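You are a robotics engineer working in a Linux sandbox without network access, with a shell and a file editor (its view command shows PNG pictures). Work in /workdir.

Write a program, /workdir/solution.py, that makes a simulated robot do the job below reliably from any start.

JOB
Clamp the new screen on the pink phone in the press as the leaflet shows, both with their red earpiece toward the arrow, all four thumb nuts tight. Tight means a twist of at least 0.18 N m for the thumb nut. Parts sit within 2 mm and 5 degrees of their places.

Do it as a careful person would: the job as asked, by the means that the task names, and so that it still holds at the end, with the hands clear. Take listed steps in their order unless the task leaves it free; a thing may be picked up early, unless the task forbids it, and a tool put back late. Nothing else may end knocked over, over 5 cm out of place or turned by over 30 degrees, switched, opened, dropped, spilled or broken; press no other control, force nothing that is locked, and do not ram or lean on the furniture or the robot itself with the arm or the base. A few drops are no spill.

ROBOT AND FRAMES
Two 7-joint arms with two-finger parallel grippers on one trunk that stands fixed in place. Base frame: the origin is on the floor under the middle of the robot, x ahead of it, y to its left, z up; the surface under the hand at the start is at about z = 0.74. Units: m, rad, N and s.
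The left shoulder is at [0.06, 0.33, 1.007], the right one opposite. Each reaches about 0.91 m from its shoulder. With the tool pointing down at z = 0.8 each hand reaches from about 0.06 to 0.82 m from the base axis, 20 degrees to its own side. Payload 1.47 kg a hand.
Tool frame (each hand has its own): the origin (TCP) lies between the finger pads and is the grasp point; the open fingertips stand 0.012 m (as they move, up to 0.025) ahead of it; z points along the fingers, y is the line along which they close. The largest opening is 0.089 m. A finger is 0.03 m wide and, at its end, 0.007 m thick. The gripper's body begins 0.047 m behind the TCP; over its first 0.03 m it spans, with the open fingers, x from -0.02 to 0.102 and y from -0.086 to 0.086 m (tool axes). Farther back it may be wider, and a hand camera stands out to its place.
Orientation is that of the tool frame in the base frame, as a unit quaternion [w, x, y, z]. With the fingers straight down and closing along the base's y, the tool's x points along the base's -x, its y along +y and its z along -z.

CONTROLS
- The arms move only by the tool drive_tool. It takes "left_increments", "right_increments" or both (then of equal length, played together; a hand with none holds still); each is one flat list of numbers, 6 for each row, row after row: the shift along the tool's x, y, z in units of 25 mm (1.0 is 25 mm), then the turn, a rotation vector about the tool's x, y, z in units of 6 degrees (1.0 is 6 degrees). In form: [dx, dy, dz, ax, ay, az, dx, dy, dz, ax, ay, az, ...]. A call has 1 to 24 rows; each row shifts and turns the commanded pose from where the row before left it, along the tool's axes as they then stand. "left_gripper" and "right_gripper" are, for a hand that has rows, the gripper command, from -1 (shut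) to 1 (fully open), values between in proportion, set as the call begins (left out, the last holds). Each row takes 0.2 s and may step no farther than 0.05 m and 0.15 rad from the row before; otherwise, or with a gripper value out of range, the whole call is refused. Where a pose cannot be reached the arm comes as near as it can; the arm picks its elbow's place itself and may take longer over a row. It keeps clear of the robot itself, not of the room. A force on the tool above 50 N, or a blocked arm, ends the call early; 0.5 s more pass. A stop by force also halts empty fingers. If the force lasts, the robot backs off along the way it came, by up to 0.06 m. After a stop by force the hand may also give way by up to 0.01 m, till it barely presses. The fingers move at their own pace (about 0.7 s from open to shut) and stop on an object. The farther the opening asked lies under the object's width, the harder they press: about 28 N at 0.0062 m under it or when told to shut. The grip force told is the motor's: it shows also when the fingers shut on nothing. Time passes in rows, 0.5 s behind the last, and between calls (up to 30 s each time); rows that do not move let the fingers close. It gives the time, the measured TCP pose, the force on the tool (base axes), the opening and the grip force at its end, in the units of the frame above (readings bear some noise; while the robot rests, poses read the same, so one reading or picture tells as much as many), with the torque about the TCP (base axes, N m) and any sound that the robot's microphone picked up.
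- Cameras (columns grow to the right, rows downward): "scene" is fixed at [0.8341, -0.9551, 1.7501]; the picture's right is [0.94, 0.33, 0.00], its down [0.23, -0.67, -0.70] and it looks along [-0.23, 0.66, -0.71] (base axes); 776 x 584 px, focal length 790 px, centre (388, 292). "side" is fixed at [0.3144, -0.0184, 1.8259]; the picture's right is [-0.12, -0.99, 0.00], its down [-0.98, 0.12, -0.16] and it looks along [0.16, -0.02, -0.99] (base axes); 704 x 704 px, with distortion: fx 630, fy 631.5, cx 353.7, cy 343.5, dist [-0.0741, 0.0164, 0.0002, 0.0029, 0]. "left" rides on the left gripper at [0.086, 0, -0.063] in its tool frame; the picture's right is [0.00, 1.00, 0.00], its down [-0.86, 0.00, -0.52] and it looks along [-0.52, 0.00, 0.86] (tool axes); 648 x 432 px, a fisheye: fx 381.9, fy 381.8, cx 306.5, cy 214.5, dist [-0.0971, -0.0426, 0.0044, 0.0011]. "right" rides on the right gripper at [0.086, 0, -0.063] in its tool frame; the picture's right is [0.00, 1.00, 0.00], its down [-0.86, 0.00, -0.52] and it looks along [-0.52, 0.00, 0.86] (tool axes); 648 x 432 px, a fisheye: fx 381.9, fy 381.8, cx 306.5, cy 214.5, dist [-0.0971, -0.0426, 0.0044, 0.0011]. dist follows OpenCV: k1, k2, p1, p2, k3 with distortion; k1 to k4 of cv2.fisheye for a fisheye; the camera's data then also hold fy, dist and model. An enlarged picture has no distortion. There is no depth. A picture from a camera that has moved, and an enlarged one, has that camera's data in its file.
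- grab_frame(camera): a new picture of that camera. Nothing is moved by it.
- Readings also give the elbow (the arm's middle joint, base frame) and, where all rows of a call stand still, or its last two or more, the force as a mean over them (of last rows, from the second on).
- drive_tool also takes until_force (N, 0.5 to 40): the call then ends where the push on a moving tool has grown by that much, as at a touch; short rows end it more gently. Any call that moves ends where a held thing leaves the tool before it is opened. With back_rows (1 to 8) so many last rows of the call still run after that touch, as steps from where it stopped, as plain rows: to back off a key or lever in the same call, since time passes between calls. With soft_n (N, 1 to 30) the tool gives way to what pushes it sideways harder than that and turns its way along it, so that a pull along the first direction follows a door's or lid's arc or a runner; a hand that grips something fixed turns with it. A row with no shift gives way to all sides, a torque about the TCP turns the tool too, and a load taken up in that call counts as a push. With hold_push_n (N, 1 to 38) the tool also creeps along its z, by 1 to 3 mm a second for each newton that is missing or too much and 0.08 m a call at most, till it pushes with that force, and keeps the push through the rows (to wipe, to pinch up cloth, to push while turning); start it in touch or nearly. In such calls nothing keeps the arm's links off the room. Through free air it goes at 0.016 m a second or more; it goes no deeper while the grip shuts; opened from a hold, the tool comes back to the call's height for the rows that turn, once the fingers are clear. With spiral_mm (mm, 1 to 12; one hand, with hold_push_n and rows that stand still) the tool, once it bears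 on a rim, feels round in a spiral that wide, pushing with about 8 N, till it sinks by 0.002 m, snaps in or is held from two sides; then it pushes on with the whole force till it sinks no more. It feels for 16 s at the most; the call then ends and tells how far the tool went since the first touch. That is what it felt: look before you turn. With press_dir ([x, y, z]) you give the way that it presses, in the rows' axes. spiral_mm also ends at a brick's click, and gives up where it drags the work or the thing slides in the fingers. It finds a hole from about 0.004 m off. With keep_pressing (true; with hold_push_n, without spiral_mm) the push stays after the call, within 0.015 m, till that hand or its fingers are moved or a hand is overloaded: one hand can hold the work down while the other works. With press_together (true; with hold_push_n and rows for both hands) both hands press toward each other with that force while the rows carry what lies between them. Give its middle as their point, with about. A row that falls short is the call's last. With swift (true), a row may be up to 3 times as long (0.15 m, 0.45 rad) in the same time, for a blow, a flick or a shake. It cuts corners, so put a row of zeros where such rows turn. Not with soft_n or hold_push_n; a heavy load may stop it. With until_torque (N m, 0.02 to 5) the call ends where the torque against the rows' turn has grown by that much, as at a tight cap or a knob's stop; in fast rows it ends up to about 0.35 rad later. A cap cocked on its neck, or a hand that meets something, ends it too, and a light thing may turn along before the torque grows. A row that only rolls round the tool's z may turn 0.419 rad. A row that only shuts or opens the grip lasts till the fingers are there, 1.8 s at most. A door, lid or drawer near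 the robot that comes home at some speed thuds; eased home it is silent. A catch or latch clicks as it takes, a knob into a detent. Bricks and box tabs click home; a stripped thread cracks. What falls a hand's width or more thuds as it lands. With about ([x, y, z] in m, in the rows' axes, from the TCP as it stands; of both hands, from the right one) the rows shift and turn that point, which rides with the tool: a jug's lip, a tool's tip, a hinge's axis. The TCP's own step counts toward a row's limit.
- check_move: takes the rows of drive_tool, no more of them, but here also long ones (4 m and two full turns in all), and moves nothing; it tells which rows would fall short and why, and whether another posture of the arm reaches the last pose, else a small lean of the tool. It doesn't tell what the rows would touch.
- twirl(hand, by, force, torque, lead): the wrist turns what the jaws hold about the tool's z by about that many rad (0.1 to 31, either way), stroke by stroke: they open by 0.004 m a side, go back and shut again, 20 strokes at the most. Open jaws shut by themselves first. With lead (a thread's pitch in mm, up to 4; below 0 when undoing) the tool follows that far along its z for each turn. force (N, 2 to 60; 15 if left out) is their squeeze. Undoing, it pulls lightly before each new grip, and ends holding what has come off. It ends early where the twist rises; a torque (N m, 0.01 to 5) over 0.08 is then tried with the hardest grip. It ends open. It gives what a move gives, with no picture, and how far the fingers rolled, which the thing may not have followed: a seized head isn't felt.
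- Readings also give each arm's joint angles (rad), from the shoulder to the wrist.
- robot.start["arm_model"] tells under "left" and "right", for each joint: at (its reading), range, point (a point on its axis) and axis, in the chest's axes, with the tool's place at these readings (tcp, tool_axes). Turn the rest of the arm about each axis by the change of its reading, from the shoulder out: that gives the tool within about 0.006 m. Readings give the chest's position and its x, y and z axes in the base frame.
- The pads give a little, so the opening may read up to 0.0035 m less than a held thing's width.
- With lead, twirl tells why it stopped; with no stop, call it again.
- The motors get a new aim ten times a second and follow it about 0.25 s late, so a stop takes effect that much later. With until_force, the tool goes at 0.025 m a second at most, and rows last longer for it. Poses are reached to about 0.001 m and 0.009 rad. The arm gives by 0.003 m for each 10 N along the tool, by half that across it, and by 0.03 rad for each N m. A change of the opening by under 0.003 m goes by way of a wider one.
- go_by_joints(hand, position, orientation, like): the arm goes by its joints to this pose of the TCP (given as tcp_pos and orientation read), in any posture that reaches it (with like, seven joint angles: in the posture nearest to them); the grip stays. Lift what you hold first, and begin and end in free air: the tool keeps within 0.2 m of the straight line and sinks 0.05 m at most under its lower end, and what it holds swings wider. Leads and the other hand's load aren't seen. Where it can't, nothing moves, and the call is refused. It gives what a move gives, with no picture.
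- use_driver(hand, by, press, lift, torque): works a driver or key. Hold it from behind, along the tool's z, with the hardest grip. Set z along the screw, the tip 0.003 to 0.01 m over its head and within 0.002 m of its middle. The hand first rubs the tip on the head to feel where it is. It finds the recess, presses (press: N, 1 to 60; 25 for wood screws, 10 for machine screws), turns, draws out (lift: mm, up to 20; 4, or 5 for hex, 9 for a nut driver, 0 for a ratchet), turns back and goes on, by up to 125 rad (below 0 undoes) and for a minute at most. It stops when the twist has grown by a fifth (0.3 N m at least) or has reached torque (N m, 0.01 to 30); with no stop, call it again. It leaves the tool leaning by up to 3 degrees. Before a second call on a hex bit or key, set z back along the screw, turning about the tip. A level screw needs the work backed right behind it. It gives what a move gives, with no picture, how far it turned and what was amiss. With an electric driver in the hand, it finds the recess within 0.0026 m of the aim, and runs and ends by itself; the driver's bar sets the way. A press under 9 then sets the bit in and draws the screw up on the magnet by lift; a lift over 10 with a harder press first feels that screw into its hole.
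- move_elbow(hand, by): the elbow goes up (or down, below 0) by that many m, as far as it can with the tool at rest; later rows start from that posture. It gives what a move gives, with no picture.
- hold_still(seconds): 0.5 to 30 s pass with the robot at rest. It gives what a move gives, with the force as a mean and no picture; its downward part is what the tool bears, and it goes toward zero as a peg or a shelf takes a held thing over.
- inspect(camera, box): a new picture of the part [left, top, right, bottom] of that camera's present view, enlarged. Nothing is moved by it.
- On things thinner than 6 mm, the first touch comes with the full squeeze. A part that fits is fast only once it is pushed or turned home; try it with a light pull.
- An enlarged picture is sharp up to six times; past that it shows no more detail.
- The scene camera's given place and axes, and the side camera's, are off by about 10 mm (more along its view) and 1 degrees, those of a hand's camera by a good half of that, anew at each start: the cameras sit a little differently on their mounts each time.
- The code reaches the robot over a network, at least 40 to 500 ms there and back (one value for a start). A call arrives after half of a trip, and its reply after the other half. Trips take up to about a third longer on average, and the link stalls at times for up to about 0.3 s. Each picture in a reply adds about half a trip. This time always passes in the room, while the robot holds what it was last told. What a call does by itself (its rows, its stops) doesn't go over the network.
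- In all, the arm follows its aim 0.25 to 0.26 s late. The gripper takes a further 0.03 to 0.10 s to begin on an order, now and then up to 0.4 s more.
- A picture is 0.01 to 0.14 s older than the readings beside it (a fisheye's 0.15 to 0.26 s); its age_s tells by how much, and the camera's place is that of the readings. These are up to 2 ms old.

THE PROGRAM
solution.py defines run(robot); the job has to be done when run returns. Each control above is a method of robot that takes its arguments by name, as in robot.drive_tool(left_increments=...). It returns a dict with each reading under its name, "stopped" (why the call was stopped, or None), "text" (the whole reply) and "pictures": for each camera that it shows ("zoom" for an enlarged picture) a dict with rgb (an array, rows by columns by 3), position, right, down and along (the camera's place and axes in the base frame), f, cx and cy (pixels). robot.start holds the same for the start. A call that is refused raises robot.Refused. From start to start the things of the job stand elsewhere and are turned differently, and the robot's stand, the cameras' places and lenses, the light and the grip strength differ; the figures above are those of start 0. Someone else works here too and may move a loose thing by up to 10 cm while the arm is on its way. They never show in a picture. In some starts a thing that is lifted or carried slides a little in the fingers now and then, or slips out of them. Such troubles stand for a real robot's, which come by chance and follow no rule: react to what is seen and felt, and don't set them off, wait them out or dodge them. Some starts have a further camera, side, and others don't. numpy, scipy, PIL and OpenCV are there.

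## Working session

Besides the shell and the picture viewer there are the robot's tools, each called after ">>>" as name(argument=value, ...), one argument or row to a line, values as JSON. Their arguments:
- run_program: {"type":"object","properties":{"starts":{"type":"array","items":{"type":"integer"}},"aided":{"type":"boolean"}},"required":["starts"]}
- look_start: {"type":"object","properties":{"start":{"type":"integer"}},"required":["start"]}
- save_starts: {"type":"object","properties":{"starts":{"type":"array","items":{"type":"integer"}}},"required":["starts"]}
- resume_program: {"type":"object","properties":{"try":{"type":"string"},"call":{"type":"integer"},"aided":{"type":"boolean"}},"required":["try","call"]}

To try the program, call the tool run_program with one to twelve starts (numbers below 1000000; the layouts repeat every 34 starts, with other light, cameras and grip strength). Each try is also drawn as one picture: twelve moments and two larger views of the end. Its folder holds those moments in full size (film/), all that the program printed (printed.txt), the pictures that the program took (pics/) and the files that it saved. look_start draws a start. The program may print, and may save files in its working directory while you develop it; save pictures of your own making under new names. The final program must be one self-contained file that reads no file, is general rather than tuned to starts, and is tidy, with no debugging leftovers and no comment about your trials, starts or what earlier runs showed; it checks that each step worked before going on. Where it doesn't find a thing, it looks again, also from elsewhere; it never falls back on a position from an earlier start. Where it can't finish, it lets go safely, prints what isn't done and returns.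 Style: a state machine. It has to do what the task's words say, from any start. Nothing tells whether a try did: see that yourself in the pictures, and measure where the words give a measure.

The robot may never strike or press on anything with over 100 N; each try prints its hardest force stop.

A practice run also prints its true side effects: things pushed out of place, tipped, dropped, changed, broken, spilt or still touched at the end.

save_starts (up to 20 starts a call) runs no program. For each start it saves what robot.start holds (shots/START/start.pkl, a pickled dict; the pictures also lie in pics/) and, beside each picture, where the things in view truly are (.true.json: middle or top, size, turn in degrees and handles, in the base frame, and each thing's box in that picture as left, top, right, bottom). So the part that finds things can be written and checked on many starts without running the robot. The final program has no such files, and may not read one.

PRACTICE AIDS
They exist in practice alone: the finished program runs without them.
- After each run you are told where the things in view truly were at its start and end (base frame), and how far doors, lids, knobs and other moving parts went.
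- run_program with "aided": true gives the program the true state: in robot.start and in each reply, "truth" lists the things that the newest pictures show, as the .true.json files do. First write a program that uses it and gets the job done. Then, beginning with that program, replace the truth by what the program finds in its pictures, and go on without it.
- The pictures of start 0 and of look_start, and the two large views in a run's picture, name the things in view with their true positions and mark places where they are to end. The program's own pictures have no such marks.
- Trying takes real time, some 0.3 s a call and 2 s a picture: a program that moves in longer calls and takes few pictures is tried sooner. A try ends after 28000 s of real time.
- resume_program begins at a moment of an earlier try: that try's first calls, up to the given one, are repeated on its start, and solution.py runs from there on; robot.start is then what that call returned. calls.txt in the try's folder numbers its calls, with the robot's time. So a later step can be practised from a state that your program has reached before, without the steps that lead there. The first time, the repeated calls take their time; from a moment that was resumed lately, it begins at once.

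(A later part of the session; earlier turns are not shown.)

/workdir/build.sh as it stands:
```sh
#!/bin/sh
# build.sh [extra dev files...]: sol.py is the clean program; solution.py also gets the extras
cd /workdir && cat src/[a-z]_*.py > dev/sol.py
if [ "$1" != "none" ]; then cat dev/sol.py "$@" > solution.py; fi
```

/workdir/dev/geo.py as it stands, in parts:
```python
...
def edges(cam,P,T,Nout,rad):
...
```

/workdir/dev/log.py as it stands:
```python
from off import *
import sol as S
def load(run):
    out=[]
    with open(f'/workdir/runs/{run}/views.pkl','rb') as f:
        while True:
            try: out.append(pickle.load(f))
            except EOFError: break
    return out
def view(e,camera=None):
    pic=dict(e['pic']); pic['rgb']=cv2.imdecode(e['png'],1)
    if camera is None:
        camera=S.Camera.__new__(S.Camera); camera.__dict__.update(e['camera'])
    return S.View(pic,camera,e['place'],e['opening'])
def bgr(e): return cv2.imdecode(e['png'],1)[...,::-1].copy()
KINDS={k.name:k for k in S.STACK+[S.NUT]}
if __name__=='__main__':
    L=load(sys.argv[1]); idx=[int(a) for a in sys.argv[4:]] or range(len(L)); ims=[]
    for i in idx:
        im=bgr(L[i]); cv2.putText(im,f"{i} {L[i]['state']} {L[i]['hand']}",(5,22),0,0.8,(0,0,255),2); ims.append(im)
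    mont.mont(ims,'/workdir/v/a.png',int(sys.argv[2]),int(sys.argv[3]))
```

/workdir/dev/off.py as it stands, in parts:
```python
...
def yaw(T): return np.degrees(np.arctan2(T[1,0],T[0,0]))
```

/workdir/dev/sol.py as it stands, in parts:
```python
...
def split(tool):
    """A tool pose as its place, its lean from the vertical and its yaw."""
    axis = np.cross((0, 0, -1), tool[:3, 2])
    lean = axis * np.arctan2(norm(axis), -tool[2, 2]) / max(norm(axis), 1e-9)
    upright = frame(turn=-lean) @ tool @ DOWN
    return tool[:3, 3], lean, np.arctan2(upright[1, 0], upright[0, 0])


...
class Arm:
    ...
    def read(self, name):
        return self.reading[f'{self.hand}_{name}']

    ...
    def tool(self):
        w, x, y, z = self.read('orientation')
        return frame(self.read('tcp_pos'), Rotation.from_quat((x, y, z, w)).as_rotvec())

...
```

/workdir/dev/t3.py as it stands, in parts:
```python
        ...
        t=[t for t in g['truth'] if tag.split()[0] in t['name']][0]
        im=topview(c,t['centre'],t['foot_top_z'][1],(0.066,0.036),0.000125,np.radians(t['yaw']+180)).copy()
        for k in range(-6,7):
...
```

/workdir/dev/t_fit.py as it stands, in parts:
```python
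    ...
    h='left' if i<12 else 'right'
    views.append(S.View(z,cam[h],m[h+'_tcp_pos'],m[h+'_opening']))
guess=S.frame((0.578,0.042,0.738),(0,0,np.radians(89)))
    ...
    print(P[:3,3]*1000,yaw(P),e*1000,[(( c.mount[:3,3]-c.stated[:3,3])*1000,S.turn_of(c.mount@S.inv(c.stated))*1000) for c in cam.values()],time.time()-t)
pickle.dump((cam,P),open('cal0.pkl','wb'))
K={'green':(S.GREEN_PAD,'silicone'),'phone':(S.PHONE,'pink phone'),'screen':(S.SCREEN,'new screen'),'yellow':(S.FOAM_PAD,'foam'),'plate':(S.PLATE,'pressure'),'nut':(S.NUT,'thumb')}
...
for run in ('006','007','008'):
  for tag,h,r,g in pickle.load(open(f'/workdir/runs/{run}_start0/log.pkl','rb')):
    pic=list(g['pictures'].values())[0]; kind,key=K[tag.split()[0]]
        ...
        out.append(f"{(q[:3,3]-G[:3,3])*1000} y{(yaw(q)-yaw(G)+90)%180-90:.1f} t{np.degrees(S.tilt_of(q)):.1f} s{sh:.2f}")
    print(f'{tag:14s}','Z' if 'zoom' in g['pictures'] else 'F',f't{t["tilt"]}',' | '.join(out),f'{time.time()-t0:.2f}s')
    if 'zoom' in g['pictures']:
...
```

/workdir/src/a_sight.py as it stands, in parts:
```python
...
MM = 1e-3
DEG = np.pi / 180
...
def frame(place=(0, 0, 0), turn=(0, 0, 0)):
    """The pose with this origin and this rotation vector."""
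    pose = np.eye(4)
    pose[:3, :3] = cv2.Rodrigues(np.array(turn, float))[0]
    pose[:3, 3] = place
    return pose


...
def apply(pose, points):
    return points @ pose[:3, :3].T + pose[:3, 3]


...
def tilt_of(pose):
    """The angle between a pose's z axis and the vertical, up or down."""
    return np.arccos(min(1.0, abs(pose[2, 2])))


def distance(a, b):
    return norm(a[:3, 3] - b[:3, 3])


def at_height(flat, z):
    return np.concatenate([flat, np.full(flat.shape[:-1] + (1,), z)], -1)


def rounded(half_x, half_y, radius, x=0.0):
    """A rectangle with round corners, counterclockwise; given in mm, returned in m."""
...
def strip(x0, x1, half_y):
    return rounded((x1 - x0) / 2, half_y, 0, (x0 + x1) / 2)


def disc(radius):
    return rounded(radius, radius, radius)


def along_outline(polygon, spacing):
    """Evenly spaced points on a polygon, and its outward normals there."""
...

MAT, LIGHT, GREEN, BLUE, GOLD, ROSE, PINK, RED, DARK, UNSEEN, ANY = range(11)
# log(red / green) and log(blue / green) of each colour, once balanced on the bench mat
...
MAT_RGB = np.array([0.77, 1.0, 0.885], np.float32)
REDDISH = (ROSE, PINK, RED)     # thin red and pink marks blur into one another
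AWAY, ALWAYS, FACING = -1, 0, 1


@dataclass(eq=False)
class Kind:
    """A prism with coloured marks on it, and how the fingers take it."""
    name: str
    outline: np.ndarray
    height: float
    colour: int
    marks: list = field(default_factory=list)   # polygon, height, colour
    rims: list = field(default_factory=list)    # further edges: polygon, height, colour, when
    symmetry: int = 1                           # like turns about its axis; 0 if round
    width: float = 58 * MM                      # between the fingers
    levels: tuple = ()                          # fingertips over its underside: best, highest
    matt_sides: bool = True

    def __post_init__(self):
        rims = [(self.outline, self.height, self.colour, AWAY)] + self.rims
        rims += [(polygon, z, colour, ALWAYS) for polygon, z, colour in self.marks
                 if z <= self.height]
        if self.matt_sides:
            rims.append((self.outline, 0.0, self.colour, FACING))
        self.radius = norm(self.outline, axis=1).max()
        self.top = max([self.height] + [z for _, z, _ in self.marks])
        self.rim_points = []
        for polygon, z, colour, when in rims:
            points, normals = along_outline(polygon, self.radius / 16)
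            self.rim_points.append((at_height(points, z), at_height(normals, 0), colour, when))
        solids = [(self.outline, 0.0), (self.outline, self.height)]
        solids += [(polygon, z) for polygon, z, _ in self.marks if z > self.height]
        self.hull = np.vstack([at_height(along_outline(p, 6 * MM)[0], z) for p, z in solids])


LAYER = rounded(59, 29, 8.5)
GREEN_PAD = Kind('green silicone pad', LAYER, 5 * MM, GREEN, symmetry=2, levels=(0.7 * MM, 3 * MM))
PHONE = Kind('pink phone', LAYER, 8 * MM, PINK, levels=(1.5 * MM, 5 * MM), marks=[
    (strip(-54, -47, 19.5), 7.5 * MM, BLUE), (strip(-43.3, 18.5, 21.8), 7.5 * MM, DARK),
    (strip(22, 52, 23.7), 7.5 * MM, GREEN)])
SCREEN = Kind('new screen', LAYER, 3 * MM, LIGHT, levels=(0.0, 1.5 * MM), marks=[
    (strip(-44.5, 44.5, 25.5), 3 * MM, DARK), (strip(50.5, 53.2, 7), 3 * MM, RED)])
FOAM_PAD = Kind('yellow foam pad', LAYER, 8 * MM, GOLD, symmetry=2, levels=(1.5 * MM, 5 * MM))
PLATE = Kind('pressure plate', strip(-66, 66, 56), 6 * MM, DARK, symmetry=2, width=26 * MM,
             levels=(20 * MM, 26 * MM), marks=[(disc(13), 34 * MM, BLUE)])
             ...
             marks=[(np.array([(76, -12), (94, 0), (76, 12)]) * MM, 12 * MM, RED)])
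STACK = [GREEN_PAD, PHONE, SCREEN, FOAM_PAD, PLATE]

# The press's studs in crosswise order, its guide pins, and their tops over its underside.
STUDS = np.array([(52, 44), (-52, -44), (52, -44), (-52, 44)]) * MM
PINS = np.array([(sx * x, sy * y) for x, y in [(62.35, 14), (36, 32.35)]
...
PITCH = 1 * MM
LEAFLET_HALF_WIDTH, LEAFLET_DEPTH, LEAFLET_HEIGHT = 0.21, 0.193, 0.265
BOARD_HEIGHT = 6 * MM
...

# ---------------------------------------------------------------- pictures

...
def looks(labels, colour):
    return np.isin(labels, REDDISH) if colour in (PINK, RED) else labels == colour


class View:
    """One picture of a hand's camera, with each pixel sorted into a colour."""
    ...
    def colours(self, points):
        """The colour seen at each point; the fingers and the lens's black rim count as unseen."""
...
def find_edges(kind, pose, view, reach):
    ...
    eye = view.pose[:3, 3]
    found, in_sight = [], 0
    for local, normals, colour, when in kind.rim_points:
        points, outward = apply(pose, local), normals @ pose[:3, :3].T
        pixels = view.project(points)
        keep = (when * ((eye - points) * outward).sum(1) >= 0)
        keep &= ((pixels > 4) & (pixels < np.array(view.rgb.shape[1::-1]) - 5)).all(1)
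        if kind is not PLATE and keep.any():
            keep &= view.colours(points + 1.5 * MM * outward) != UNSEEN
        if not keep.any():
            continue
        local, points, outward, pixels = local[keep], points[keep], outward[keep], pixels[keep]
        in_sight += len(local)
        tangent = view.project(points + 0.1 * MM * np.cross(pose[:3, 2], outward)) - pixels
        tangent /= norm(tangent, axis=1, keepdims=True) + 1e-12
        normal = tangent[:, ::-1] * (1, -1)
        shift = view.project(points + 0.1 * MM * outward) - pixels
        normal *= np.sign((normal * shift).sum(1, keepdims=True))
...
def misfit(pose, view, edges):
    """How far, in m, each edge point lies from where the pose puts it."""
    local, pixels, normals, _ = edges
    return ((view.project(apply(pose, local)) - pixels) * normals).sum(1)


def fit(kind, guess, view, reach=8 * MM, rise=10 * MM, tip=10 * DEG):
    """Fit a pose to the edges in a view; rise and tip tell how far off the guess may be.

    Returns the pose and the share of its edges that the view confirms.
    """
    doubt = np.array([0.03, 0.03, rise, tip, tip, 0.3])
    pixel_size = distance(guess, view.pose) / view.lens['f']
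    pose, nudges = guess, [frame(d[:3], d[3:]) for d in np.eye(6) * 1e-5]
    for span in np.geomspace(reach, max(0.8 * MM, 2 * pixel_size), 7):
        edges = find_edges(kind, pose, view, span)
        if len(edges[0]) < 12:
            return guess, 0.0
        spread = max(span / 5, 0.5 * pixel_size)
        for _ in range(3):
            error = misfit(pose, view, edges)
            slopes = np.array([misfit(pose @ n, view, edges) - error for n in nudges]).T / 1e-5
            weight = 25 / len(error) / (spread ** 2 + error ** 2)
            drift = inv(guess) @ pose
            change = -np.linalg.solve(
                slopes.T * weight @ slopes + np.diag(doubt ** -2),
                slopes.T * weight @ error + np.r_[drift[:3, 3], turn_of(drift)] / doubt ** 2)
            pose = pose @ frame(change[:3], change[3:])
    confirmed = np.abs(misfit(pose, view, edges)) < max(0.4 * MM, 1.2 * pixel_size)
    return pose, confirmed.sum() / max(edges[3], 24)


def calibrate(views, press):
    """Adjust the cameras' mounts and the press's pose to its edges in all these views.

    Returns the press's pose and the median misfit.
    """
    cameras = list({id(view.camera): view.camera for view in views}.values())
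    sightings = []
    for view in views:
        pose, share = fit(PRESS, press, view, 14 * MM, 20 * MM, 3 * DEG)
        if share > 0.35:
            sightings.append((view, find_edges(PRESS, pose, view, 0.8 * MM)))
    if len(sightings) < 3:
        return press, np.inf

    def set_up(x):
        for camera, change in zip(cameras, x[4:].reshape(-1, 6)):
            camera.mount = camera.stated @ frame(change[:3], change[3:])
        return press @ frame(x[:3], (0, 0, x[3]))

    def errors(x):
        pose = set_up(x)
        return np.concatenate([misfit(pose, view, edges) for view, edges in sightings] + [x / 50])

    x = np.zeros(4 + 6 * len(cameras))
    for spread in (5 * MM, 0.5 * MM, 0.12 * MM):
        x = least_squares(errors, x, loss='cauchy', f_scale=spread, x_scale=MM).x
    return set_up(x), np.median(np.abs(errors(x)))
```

View /workdir/v/a.png

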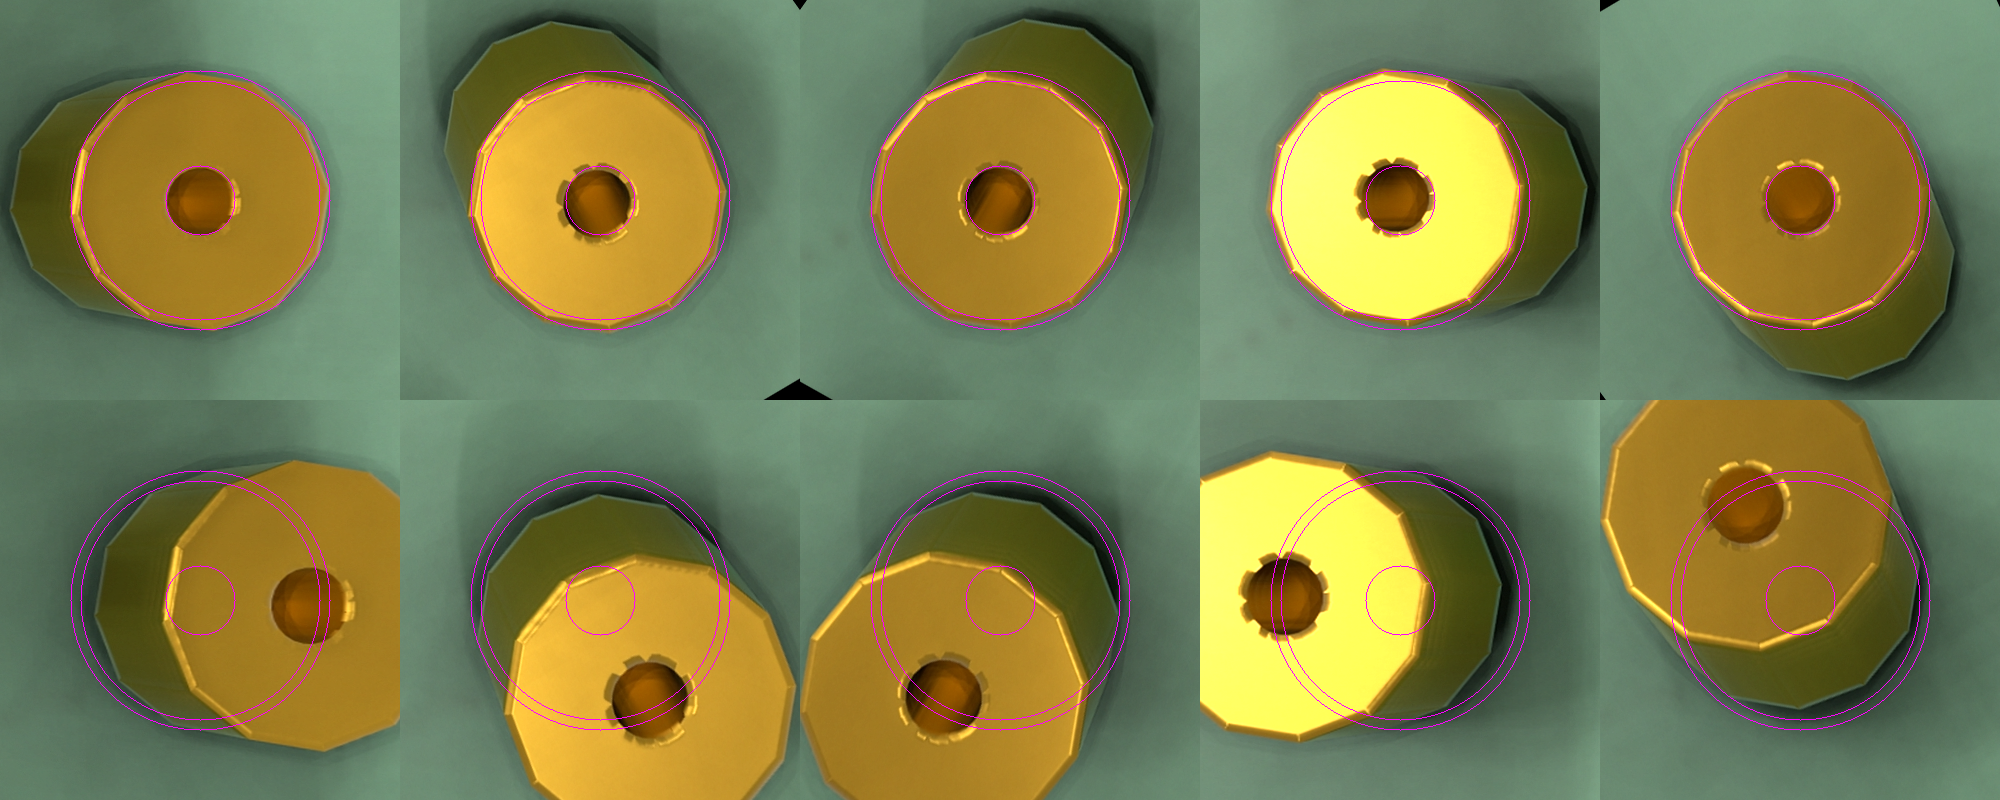

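```bash
cd /workdir && python3 - <<'E'
p='src/a_sight.py'; s=open(p).read()
a=s.index("@dataclass(eq=False)"); b=s.index("STACK = [")
s=s[:a]+'''@dataclass(eq=False)
class Kind:
    """A prism with coloured marks on it, and how the fingers take it."""
    name: str
    outline: np.ndarray
    height: float
    colour: int
    sides: tuple                                # where its sides begin and end in a picture
    marks: list = field(default_factory=list)   # polygon, height, colour
    holes: list = field(default_factory=list)
    symmetry: int = 1                           # like turns about its axis; 0 if round
    width: float = 58 * MM                      # between the fingers
    levels: tuple = ()                          # fingertips over its underside: best, highest

    def __post_init__(self):
        low, high = self.sides
        rims = [(self.outline, high, self.colour, AWAY)]
        if low is not None:
            rims += [(self.outline, low, self.colour, FACING), (self.outline, high, ANY, FACING)]
        rims += [(polygon, z, colour, ALWAYS) for polygon, z, colour in self.marks
                 if z <= self.height]
        rims += [(polygon, self.height, DARK, ALWAYS) for polygon in self.holes]
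        self.radius = norm(self.outline, axis=1).max()
        self.rim_points = []
        for polygon, z, colour, when in rims:
            points, normals = along_outline(polygon, self.radius / 16)
            self.rim_points.append((at_height(points, z), at_height(normals, 0), colour, when))
        solids = [(self.outline, 0.0), (self.outline, self.height)]
        solids += [(polygon, z) for polygon, z, _ in self.marks if z > self.height]
        self.hull = np.vstack([at_height(along_outline(p, 6 * MM)[0], z) for p, z in solids])
        self.top = self.hull[:, 2].max()


# The press's studs in crosswise order, its guide pins, and their tops over its underside.
STUDS = np.array([(52, 44), (-52, -44), (52, -44), (-52, 44)]) * MM
PINS = np.array([(sx * x, sy * y) for x, y in [(62.35, 14), (36, 32.35)]
                 for sx, sy in product((1, -1), repeat=2)]) * MM
STUD_TOP, PIN_TOP = 50 * MM, 32 * MM
PITCH = 1 * MM

LAYER = rounded(58.85, 28.85, 8.3)
GREEN_PAD = Kind('green silicone pad', LAYER, 5 * MM, GREEN, (0.7 * MM, 4.7 * MM), symmetry=2,
                 levels=(0.7 * MM, 3 * MM))
PHONE = Kind('pink phone', LAYER, 8 * MM, PINK, (0.5 * MM, 7.3 * MM), levels=(1.5 * MM, 5 * MM),
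             marks=[(strip(-53.3, -46.4, 19.85), 6.8 * MM, BLUE),
                    (strip(-43, 19, 22), 7.2 * MM, DARK),
                    (strip(22.9, 52.85, 23.95), 6.8 * MM, GREEN)])
SCREEN = Kind('new screen', LAYER, 3 * MM, LIGHT, (0.3 * MM, 3 * MM), levels=(0.0, 1.5 * MM),
              marks=[(strip(-44.35, 44.35, 25.4), 3 * MM, DARK),
                     (strip(50.25, 52.6, 6.9), 3 * MM, RED)])
FOAM_PAD = Kind('yellow foam pad', rounded(58.7, 28.75, 8.3), 8 * MM, GOLD, (0.4 * MM, 7.8 * MM),
                symmetry=2, levels=(1.5 * MM, 5 * MM))
PLATE = Kind('pressure plate', strip(-66, 66, 56), 6 * MM, DARK, (0.0, 6 * MM), symmetry=2,
             marks=[(disc(13), 34 * MM, BLUE)], holes=[disc(3.6) + place for place in STUDS],
             width=26 * MM, levels=(20 * MM, 26 * MM))
NUT = Kind('thumb nut', disc(12.8), 15 * MM, GOLD, (4.5 * MM, 14.6 * MM), symmetry=0,
           holes=[disc(3.4)], width=25 * MM, levels=(3.5 * MM, 9.5 * MM))
PRESS = Kind('press', rounded(99.5, 61.6, 6), 12 * MM, LIGHT, (None, 12 * MM),
             marks=[(np.array([(76, -12), (94, 0), (76, 12)]) * MM, 12 * MM, SCARLET)])
'''+s[b:]
a=s.index("\n# The press's studs in crosswise order",s.index("STACK = [")); b=s.index("LEAFLET_HALF_WIDTH,")
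s=s[:a]+"\n"+s[b:]
s=s.replace("MAT, LIGHT, GREEN, BLUE, GOLD, ROSE, PINK, RED, DARK, UNSEEN, ANY = range(11)","MAT, LIGHT, GREEN, BLUE, GOLD, ROSE, PINK, RED, DARK, UNSEEN, ANY, SCARLET = range(12)")
s=s.replace("REDDISH = (ROSE, PINK, RED)     # thin red and pink marks blur into one another\n","# Thin red and pink marks blur into paler ones; a large red mark does not.\nALIKE = {PINK: (ROSE, PINK, RED), RED: (ROSE, PINK, RED), SCARLET: (RED,)}\n")
s=s.replace("return np.isin(labels, REDDISH) if colour in (PINK, RED) else labels == colour","return np.isin(labels, ALIKE.get(colour, colour))")
s=s.replace("""    confirmed = np.abs(misfit(pose, view, edges)) < max(0.4 * MM, 1.2 * pixel_size)
    return pose, confirmed.sum() / max(edges[3], 24)
""","""    near = misfit(pose, view, edges) / max(0.35 * MM, 1.2 * pixel_size)
    return pose, np.exp(-near ** 2 / 2).sum() / max(edges[3], 24)


def fit_closely(kind, guess, view):
    \"\"\"The best of many fits, since one fit may settle on the wrong one of two close edges.\"\"\"
    best = max((fit(kind, guess, view, reach) for reach in (7 * MM, 2.5 * MM)), key=share_of)
    for _ in range(2):
        pose, share = best
        ray = (view.pose[:3, 3] - pose[:3, 3]) / distance(view.pose, pose)
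        nudges = [(ray * 3 * MM, (0, 0, 0)), ((0, 0, 0), (4 * DEG, 0, 0)),
                  ((0, 0, 0), (0, 3 * DEG, 0)), ((0, 0, 2 * MM), (0, 0, 0))]
        for (shift, turn), sign in product(nudges, (1, -1)):
            start = frame(sign * np.array(shift)) @ pose @ frame(turn=sign * np.array(turn))
            best = max(best, fit(kind, start, view, 1.8 * MM), key=share_of)
        if best[1] < share + 0.03:
            break
    return best


def share_of(result):
    return result[1]
""")
s=s.replace("        if share > 0.35:\n","        if share > 0.6:\n").replace("    if len(sightings) < 3:\n","    if any(sum(view.camera is camera for view, _ in sightings) < 3 for camera in cameras):\n")
open(p,'w').write(s)
E
./build.sh none; cat > dev/t_close.py <<'E'
from log import *
rng=np.random.default_rng(0)
def report(tag,kind,v,t):
    z=t['foot_top_z'][0] if t['tilt']<2 else t['centre'][2]-t['size'][2]/2
    G=S.frame((*t['centre'][:2],z),(0,0,np.radians(t['yaw']+180))); out=[]
    for k in range(2):
        G2=G@S.frame(rng.uniform(-3e-3,3e-3,3),rng.uniform(-.04,.04,3)); t0=time.time()
        q,sh=S.fit_closely(kind,G2,v); mid=S.apply(q,np.array([0,0,kind.top/2]))
        out.append(f"{(mid-t['centre'])*1000} z{q[2,3]*1000:.1f} y{yaw(q)%180:.1f} t{np.degrees(S.tilt_of(q)):.1f} s{sh:.2f}")
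    print(f'{tag:14s}',f't{t["tilt"]}',' | '.join(out),f'{time.time()-t0:.1f}s')
want=sys.argv[1:]
for run in ('010_start0','010_start2'):
    for e in load(run):
        if e['state']=='find' and 'model' not in e['pic'] and any(w in e['kind'] for w in want):
            kind=KINDS[e['kind']]; t=min([t for t in e['truth'] if kind.name in t['name']],key=lambda t:np.hypot(*(t['centre'][:2]-e['pose'][:2,3])))
            report(f"{run[-1]}#{e['n']} {kind.name[:6]}",kind,view(e),t)
cam,P=pickle.load(open('cal0.pkl','rb'))
K={'green':S.GREEN_PAD,'phone':S.PHONE,'screen':S.SCREEN,'yellow':S.FOAM_PAD,'plate':S.PLATE,'nut':S.NUT}
for run in ('006','007','008'):
  for tag,h,r,g in pickle.load(open(f'/workdir/runs/{run}_start0/log.pkl','rb')):
    kind=K[tag.split()[0]]
    if 'zoom' not in g['pictures'] or not any(w in kind.name for w in want): continue
    v=S.View(g['pictures']['zoom'],cam[h],r[h+'_tcp_pos'],r[h+'_opening'])
    report(tag,kind,v,min([t for t in g['truth'] if kind.name in t['name']],key=lambda t:np.hypot(*(np.array(t['centre'][:2])-v.tool[:2,3]))))
E
cd dev && python3 t_close.py pad phone screen plate nut
```

```text
0#22 green     t0 [0.19 0.27 0.34] z752.8 y98.3 t0.1 s0.90 | [0.18 0.27 0.34] z752.8 y98.3 t0.1 s0.90 0.6s
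0#23 green     t0 [0.38 0.18 0.44] z752.9 y98.3 t0.2 s0.95 | [0.38 0.18 0.43] z752.9 y98.3 t0.2 s0.95 0.6s
0#24 green     t0 [0.07 0.2  0.31] z752.8 y98.3 t0.2 s0.93 | [0.07 0.2  0.31] z752.8 y98.3 t0.2 s0.93 0.6s
0#25 green     t0 [0.18 0.33 0.16] z752.7 y98.6 t0.6 s0.78 | [0.18 0.37 0.17] z752.7 y98.6 t0.6 s0.79 0.6s
0#26 green     t0 [0.19 0.48 0.67] z753.2 y98.3 t0.3 s0.90 | [0.2  0.48 0.67] z753.2 y98.3 t0.3 s0.90 0.6s
0#27 pink p    t0 [-0.2  -0.18  0.12] z753.1 y103.6 t0.2 s0.83 | [-0.2  -0.18  0.12] z753.1 y103.6 t0.2 s0.83 1.1s
0#28 pink p    t0 [-0.05 -0.34  0.04] z753.0 y103.5 t0.3 s0.87 | [-0.05 -0.34  0.04] z753.0 y103.5 t0.3 s0.87 1.1s
0#29 pink p    t0 [-0.05 -0.17 -0.21] z752.8 y103.6 t0.5 s0.84 | [-0.05 -0.17 -0.21] z752.8 y103.6 t0.5 s0.84 1.1s
0#30 pink p    t0 [ 0.02 -0.34 -0.09] z752.9 y103.6 t0.2 s0.82 | [ 0.02 -0.34 -0.09] z752.9 y103.6 t0.2 s0.82 1.1s
0#31 pink p    t0 [-0.03 -0.41  0.03] z753.0 y103.6 t0.1 s0.85 | [-0.03 -0.41  0.02] z753.0 y103.6 t0.1 s0.85 1.1s
0#33 new sc    t0 [-0.56 -0.19  0.54] z753.0 y98.2 t0.0 s0.62 | [-0.56 -0.19  0.53] z753.0 y98.2 t0.0 s0.62 1.0s
0#34 new sc    t0 [-0.34 -0.49  0.84] z753.3 y98.3 t0.1 s0.63 | [-0.34 -0.49  0.84] z753.3 y98.3 t0.1 s0.63 0.9s
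0#35 new sc    t0 [-0.5  -0.26  0.52] z753.0 y98.3 t0.3 s0.70 | [-0.5  -0.26  0.52] z753.0 y98.3 t0.3 s0.70 0.9s
0#36 new sc    t0 [-0.45 -0.27  0.56] z753.1 y98.2 t0.1 s0.64 | [-0.45 -0.26  0.56] z753.1 y98.2 t0.1 s0.64 1.0s
0#37 new sc    t0 [-0.4  -0.06  0.67] z753.2 y98.3 t0.1 s0.62 | [-0.41 -0.06  0.67] z753.2 y98.3 t0.1 s0.62 1.0s
0#38 yellow    t0 [-0.19 -0.07 -0.17] z752.8 y92.3 t0.6 s0.91 | [-0.19 -0.07 -0.17] z752.8 y92.3 t0.7 s0.92 0.6s
0#39 yellow    t0 [0.21 0.06 0.23] z753.2 y92.3 t0.1 s0.96 | [0.21 0.06 0.23] z753.2 y92.3 t0.1 s0.96 0.6s
0#40 yellow    t0 [-0.01 -0.11 -0.17] z752.8 y92.3 t0.3 s0.92 | [-0.01 -0.11 -0.17] z752.8 y92.4 t0.3 s0.92 0.4s
0#41 yellow    t0 [-0.   -0.26  0.13] z753.1 y92.3 t0.2 s0.87 | [-0.   -0.26  0.13] z753.1 y92.3 t0.1 s0.87 0.5s
0#42 yellow    t0 [-0.23 -0.16  0.2 ] z753.2 y92.3 t0.1 s0.98 | [-0.23 -0.16  0.2 ] z753.2 y92.3 t0.1 s0.98 0.6s
0#43 pressu    t3 [ 0.7  -0.45  1.2 ] z745.2 y18.2 t3.2 s0.91 | [ 0.7  -0.45  1.2 ] z745.2 y18.2 t3.2 s0.91 0.8s
0#44 pressu    t3 [ 0.35 -0.56  1.34] z745.4 y18.3 t3.4 s0.91 | [ 0.35 -0.56  1.34] z745.4 y18.3 t3.4 s0.91 0.8s
0#45 pressu    t3 [ 0.51 -0.91  1.93] z746.0 y18.0 t3.6 s0.76 | [ 0.51 -0.79  1.8 ] z745.8 y18.1 t3.5 s0.78 0.8s
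0#46 pressu    t3 [ 0.16 -0.21  1.4 ] z745.4 y18.3 t3.3 s0.74 | [ 0.16 -0.21  1.4 ] z745.4 y18.3 t3.3 s0.74 0.8s
0#47 pressu    t3 [ 0.4  -0.08  1.32] z745.4 y18.3 t3.4 s0.73 | [ 0.39 -0.08  1.32] z745.3 y18.3 t3.4 s0.73 0.7s
0#48 thumb     t0 [-0.    0.11  0.42] z739.9 y22.4 t0.4 s0.92 | [0.15 0.13 0.23] z739.7 y20.7 t0.5 s0.92 0.9s
0#49 thumb     t0 [-0.47  0.28  0.69] z740.2 y23.9 t0.6 s0.87 | [-0.51  0.21  0.81] z740.3 y23.5 t0.6 s0.86 0.7s
0#50 thumb     t0 [-0.35  0.19  0.58] z740.1 y22.1 t2.3 s0.85 | [-0.29  0.08  0.71] z740.2 y23.7 t2.4 s0.84 0.8s
0#51 thumb     t0 [-0.32 -0.23  1.25] z740.8 y22.9 t3.5 s0.76 | [-0.34 -0.25  1.22] z740.7 y21.9 t3.6 s0.76 0.6s
0#52 thumb     t0 [-0.18 -0.01  0.78] z740.3 y21.7 t2.4 s0.82 | [-0.18  0.01  0.8 ] z740.3 y21.9 t2.4 s0.82 0.6s
2#22 green     t0 [-0.05  0.    0.45] z752.9 y118.3 t0.2 s0.96 | [-0.05  0.    0.45] z752.9 y118.3 t0.2 s0.96 0.3s
2#23 green     t0 [ 0.1  -0.    0.85] z753.3 y118.3 t0.4 s0.96 | [ 0.1  -0.    0.85] z753.3 y118.3 t0.4 s0.96 0.3s
2#24 green     t0 [-0.11 -0.02  0.55] z753.1 y118.4 t0.4 s0.88 | [-0.11 -0.02  0.55] z753.1 y118.4 t0.4 s0.88 0.3s
2#25 green     t0 [-0.41  0.06  0.31] z752.8 y118.4 t0.5 s0.89 | [-0.41  0.06  0.31] z752.8 y118.4 t0.5 s0.89 0.3s
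2#26 green     t0 [-0.36  0.25  0.84] z753.3 y118.3 t0.3 s0.98 | [-0.36  0.25  0.84] z753.3 y118.3 t0.3 s0.98 0.3s
2#27 pink p    t0 [-0.34 -0.42 -0.09] z752.9 y123.6 t0.1 s0.83 | [-0.34 -0.42 -0.09] z752.9 y123.6 t0.1 s0.83 0.7s
2#28 pink p    t0 [-0.45 -0.39  0.23] z753.2 y123.6 t0.1 s0.83 | [-0.45 -0.39  0.23] z753.2 y123.6 t0.0 s0.83 0.6s
2#29 pink p    t0 [-0.08 -0.29 -0.03] z753.0 y123.6 t0.2 s0.83 | [-0.08 -0.29 -0.03] z753.0 y123.6 t0.2 s0.83 0.7s
2#30 pink p    t0 [-0.25 -0.36 -0.06] z752.9 y123.6 t0.2 s0.83 | [-0.25 -0.36 -0.05] z752.9 y123.6 t0.2 s0.83 0.6s
2#31 pink p    t0 [-0.24 -0.24 -0.07] z752.9 y123.6 t0.1 s0.82 | [-0.24 -0.24 -0.06] z752.9 y123.6 t0.1 s0.82 0.6s
2#32 new sc    t0 [-0.01  0.57  0.63] z753.1 y118.2 t0.1 s0.59 | [-0.02  0.57  0.63] z753.1 y118.2 t0.1 s0.59 0.5s
2#33 new sc    t0 [-0.01  0.39  0.24] z752.7 y118.2 t0.1 s0.61 | [-0.01  0.39  0.24] z752.7 y118.2 t0.1 s0.61 0.5s
2#34 new sc    t0 [0.05 0.34 0.42] z752.9 y118.2 t0.1 s0.71 | [0.05 0.34 0.42] z752.9 y118.2 t0.1 s0.71 0.5s
2#35 new sc    t0 [0.02 0.35 0.39] z752.9 y118.2 t0.2 s0.70 | [0.02 0.35 0.38] z752.9 y118.2 t0.2 s0.70 0.5s
2#36 new sc    t0 [-0.    0.32  0.33] z752.8 y118.2 t0.2 s0.60 | [-0.    0.32  0.34] z752.8 y118.2 t0.2 s0.60 0.5s
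2#37 yellow    t0 [-0.23 -0.1  -0.06] z752.9 y92.2 t0.6 s0.90 | [-0.23 -0.1  -0.06] z752.9 y92.2 t0.6 s0.90 0.3s
2#38 yellow    t0 [ 0.05 -0.22 -0.14] z752.9 y92.2 t0.3 s0.90 | [ 0.05 -0.22 -0.15] z752.8 y92.2 t0.3 s0.90 0.3s
2#39 yellow    t0 [-0.28 -0.04 -0.09] z752.9 y92.3 t0.4 s0.85 | [-0.27 -0.04 -0.08] z752.9 y92.3 t0.3 s0.85 0.3s
2#40 yellow    t0 [ 0.2  -0.24 -0.37] z752.6 y92.2 t0.3 s0.86 | [ 0.2  -0.24 -0.36] z752.6 y92.2 t0.3 s0.86 0.3s
2#41 yellow    t0 [ 0.12  0.02 -0.12] z752.9 y92.2 t0.3 s0.98 | [ 0.12  0.02 -0.12] z752.9 y92.2 t0.3 s0.98 0.3s
2#42 thumb     t0 [ 0.76 -0.97  0.07] z739.6 y67.1 t1.1 s0.89 | [ 0.79 -1.02 -0.02] z739.5 y66.4 t1.1 s0.88 0.5s
2#43 thumb     t0 [ 0.2  -0.99  0.1 ] z739.6 y67.7 t2.0 s0.83 | [ 0.18 -1.02  0.05] z739.5 y67.6 t1.9 s0.82 0.5s
2#44 thumb     t0 [ 0.05 -0.51  0.52] z740.0 y69.5 t3.3 s0.76 | [ 0.01 -0.51  0.46] z740.0 y71.2 t3.3 s0.76 0.5s
2#45 thumb     t0 [0.14 0.19 0.22] z739.7 y68.8 t2.5 s0.85 | [0.13 0.19 0.22] z739.7 y69.4 t2.3 s0.85 0.5s
green hover    t0 [ 0.17 -0.03  1.01] z753.5 y98.1 t0.1 s0.96 | [ 0.17 -0.03  1.01] z753.5 y98.1 t0.1 s0.96 0.3s
green held     t1 [ 0.11 -0.69  0.5 ] z813.0 y98.1 t1.1 s0.97 | [ 0.11 -0.69  0.5 ] z813.0 y98.1 t1.1 s0.97 0.3s
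green over     t1 [-0.23  0.38  0.49] z778.0 y90.0 t0.9 s0.96 | [-0.23  0.38  0.49] z778.0 y90.0 t0.9 s0.96 0.3s
phone hover    t0 [-0.03 -0.41  0.08] z753.1 y103.4 t0.4 s0.84 | [-0.03 -0.41  0.08] z753.1 y103.4 t0.4 s0.84 0.5s
phone held     t0 [-0.19  0.21  0.18] z812.2 y103.6 t0.3 s0.77 | [-0.19  0.21  0.18] z812.2 y103.6 t0.3 s0.77 0.6s
phone over     t0 [-0.56 -0.27  0.29] z778.3 y89.6 t0.7 s0.79 | [-0.56 -0.26  0.28] z778.3 y89.6 t0.7 s0.79 0.6s
screen hover   t0 [-0.47 -0.5   0.89] z753.4 y98.1 t0.1 s0.55 | [-0.47 -0.5   0.89] z753.4 y98.1 t0.1 s0.55 0.5s
screen held    t1 [ 0.37  0.15 -0.32] z812.2 y97.9 t1.5 s0.85 | [ 0.37  0.15 -0.32] z812.2 y97.9 t1.5 s0.85 0.5s
screen over    t1 [ 0.21 -0.34  0.27] z778.8 y89.8 t1.4 s0.77 | [ 0.21 -0.34  0.28] z778.8 y89.8 t1.4 s0.77 0.5s
yellow hover   t0 [-0.07  0.15  0.2 ] z753.2 y92.3 t0.1 s0.98 | [-0.07  0.15  0.2 ] z753.2 y92.3 t0.1 s0.98 0.3s
yellow held    t1 [-0.06  0.58  0.02] z812.0 y92.1 t1.0 s0.88 | [-0.06  0.58  0.02] z812.0 y92.1 t1.0 s0.88 0.3s
yellow over    t1 [-0.02 -0.13  0.05] z779.1 y90.4 t1.2 s0.88 | [-0.02 -0.13  0.05] z779.1 y90.4 t1.2 s0.88 0.3s
plate hover    t3 [ 0.18 -0.06  1.51] z745.5 y18.2 t3.3 s0.74 | [ 0.2  -0.05  1.52] z745.5 y18.2 t3.3 s0.74 0.5s
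plate held     t3 [ 0.09 -0.19  1.24] z814.3 y18.2 t3.2 s0.81 | [ 0.09 -0.19  1.23] z814.3 y18.2 t3.2 s0.81 0.9s
plate over     t3 [ 0.4  -0.22  1.34] z801.4 y0.1 t3.4 s0.74 | [ 0.4  -0.22  1.34] z801.4 y0.1 t3.4 s0.74 0.5s
plate over     t1 [-0.84 -0.2   1.16] z806.2 y90.0 t0.6 s0.73 | [-0.76 -0.19  1.17] z806.2 y90.0 t0.6 s0.73 0.5s
plate over     t1 [-0.44 -0.39  1.09] z795.1 y90.6 t1.1 s0.71 | [-0.42 -0.4   1.09] z795.1 y90.6 t1.1 s0.71 0.5s
plate down     t4 [-0.9   0.6   1.06] z779.1 y90.0 t3.7 s0.53 | [-0.9   0.6   1.06] z779.1 y90.0 t3.7 s0.53 0.5s
plate down     t0 [ 0.19 -0.66  1.87] z776.9 y89.7 t0.5 s0.54 | [ 0.2  -0.69  1.87] z776.9 y89.7 t0.5 s0.54 0.5s
nut            t0 [-0.16  0.02  1.  ] z740.5 y13.8 t3.8 s0.81 | [-0.13 -0.02  0.97] z740.5 y25.4 t4.0 s0.77 0.4s
nut held       t1 [ 2.29 -0.24  2.08] z822.6 y16.3 t3.4 s0.82 | [ 2.23 -0.22  2.02] z822.5 y16.9 t3.4 s0.82 0.4s
nut over       t1 [2.59 1.3  2.26] z796.8 y47.4 t2.2 s0.82 | [2.53 1.26 2.2 ] z796.7 y47.6 t2.1 s0.82 0.4s
nut down       t0 [2.31 1.09 2.73] z792.2 y45.7 t2.6 s0.78 | [2.2  1.05 2.61] z792.1 y45.3 t2.5 s0.80 0.7s
```

```bash
cd /workdir && python3 - <<'E'
p='src/a_sight.py'; s=open(p).read()
s=s.replace("""            keep &= view.colours(points + 1.5 * MM * outward) != UNSEEN
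""","""            keep &= np.any([view.colours(points + side * MM * outward) != UNSEEN
                            for side in (-2, 2)], 0)
""")
open(p,'w').write(s)
E
./build.sh none; cat > dev/t_nut.py <<'E'
from log import *
D=[]
for run,c in (('010_start0',(0.4408,0.036)),('010_start2',(0.4364,-0.1165))):
    for e in load(run):
        if e['state']=='find' and 'model' not in e['pic'] and 'nut' in e['kind']: D.append((view(e),S.frame((*c,0.74))))
cam,P=pickle.load(open('cal0.pkl','rb'))
for tag,h,r,g in pickle.load(open(f'/workdir/runs/008_start0/log.pkl','rb')):
    if tag.startswith('nut'):
        v=S.View(g['pictures']['zoom'],cam[h],r[h+'_tcp_pos'],r[h+'_opening'])
        t=min([t for t in g['truth'] if 'nut' in t['name']],key=lambda t:np.hypot(*(np.array(t['centre'][:2])-v.tool[:2,3])))
        D.append((v,S.frame((*t['centre'][:2],t['foot_top_z'][0]))))
def rims(spec):
    out=[]
    for r,z,c,w in spec:
        p,n=S.along_outline(S.disc(r),0.8e-3); out.append((S.at_height(p,z*1e-3),S.at_height(n,0),c,w))
    return out
G,A,F,AL=S.GOLD,S.AWAY,S.FACING,S.ALWAYS
V={'base':[(12.8,14.6,G,A),(12.8,4.5,G,F),(12.8,14.6,S.ANY,F),(3.4,15,S.DARK,AL)],
 'no near':[(12.8,14.6,G,A),(12.8,4.5,G,F),(3.4,15,S.DARK,AL)],
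 'no near,any low':[(12.8,14.6,G,A),(12.8,4.5,S.ANY,F),(3.4,15,S.DARK,AL)],
 'inner near':[(12.8,14.6,G,A),(12.8,4.5,G,F),(12.3,15,S.ANY,F),(3.4,15,S.DARK,AL)],
 'mid near':[(12.8,14.6,G,A),(12.8,4.5,G,F),(12.55,14.8,S.ANY,F),(3.4,15,S.DARK,AL)],
 'no hole':[(12.8,14.6,G,A),(12.8,4.5,G,F),(12.55,14.8,S.ANY,F)]}
if __name__=='__main__':
  for name,spec in V.items():
    S.NUT.rim_points=rims(spec); R=[]
    for v,T in D:
        q,sh=S.fit_closely(S.NUT,T@S.frame((1e-3,1e-3,-1e-3),(0.03,0,0)),v)
        ray=v.pose[:3,3]-T[:3,3]; ray/=np.linalg.norm(ray); d=S.apply(q,np.array([0,0,.01]))-S.apply(T,np.array([0,0,.01]))
        R.append((d@ray*1000,np.degrees(S.tilt_of(q)),sh))
    print(name); print(np.array(R).T)
E
cd dev && python3 t_nut.py
```

```text
base
[[-0.37  0.17 -0.07  0.43 -0.02 -0.55 -0.55 -0.46 -0.47  0.2   2.48  1.13 -0.02]
 [ 0.5   0.44  2.42  3.47  1.9   1.07  1.94  3.15  2.3   3.78  3.19  0.93  0.65]
 [ 0.92  0.87  0.85  0.76  0.82  0.87  0.82  0.75  0.87  0.77  0.67  0.72  0.71]]
no near
[[-0.33  0.18 -0.38 -0.09 -0.33 -0.66 -0.82 -0.76 -1.03  0.56  0.97  1.35  0.64]
 [ 1.73  1.43  1.24  1.42  0.99  1.22  1.06  1.42  0.99  1.98  0.92  1.12  0.57]
 [ 0.93  0.9   0.9   0.85  0.93  0.9   0.91  0.77  0.91  0.83  0.78  0.75  0.75]]
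no near,any low
[[0.9  1.2  0.98 0.91 0.94 0.87 0.69 0.66 1.02 1.26 1.34 1.66 1.17]
 [1.07 1.   0.41 2.   0.4  0.31 0.14 1.36 0.08 1.24 0.84 1.02 0.21]
 [0.95 0.93 0.94 0.87 0.93 0.94 0.94 0.86 0.93 0.87 0.79 0.82 0.83]]
inner near
[[ 0.05  0.16 -0.5  -0.05 -0.45 -0.36 -0.42 -1.11 -0.92  0.06  1.08  1.45  0.39]
 [ 3.34  1.99  0.86  0.49  0.69  2.77  1.06  1.13  0.87  0.86  0.72  1.92  1.06]
 [ 0.9   0.86  0.91  0.84  0.87  0.84  0.85  0.78  0.88  0.83  0.8   0.75  0.74]]
mid near
[[-0.13  0.14 -0.15  0.14 -0.17 -0.61 -0.96 -0.86 -0.62  0.12  1.81  1.    0.33]
 [ 1.85  1.17  1.34  2.01  0.89  1.81  1.08  1.77  1.3   2.34  1.9   0.63  0.18]
 [ 0.93  0.86  0.89  0.82  0.86  0.86  0.84  0.76  0.9   0.79  0.72  0.73  0.73]]
no hole
[[-0.1   0.37 -0.04  0.32  0.11 -0.28 -0.38 -0.82 -0.51  0.09  1.78  1.27  0.38]
 [ 1.92  1.72  1.69  2.21  1.69  3.16  2.1   2.04  1.48  2.56  2.01  0.78  2.14]
 [ 0.92  0.86  0.89  0.83  0.86  0.84  0.83  0.8   0.9   0.81  0.74  0.7   0.7 ]]
```

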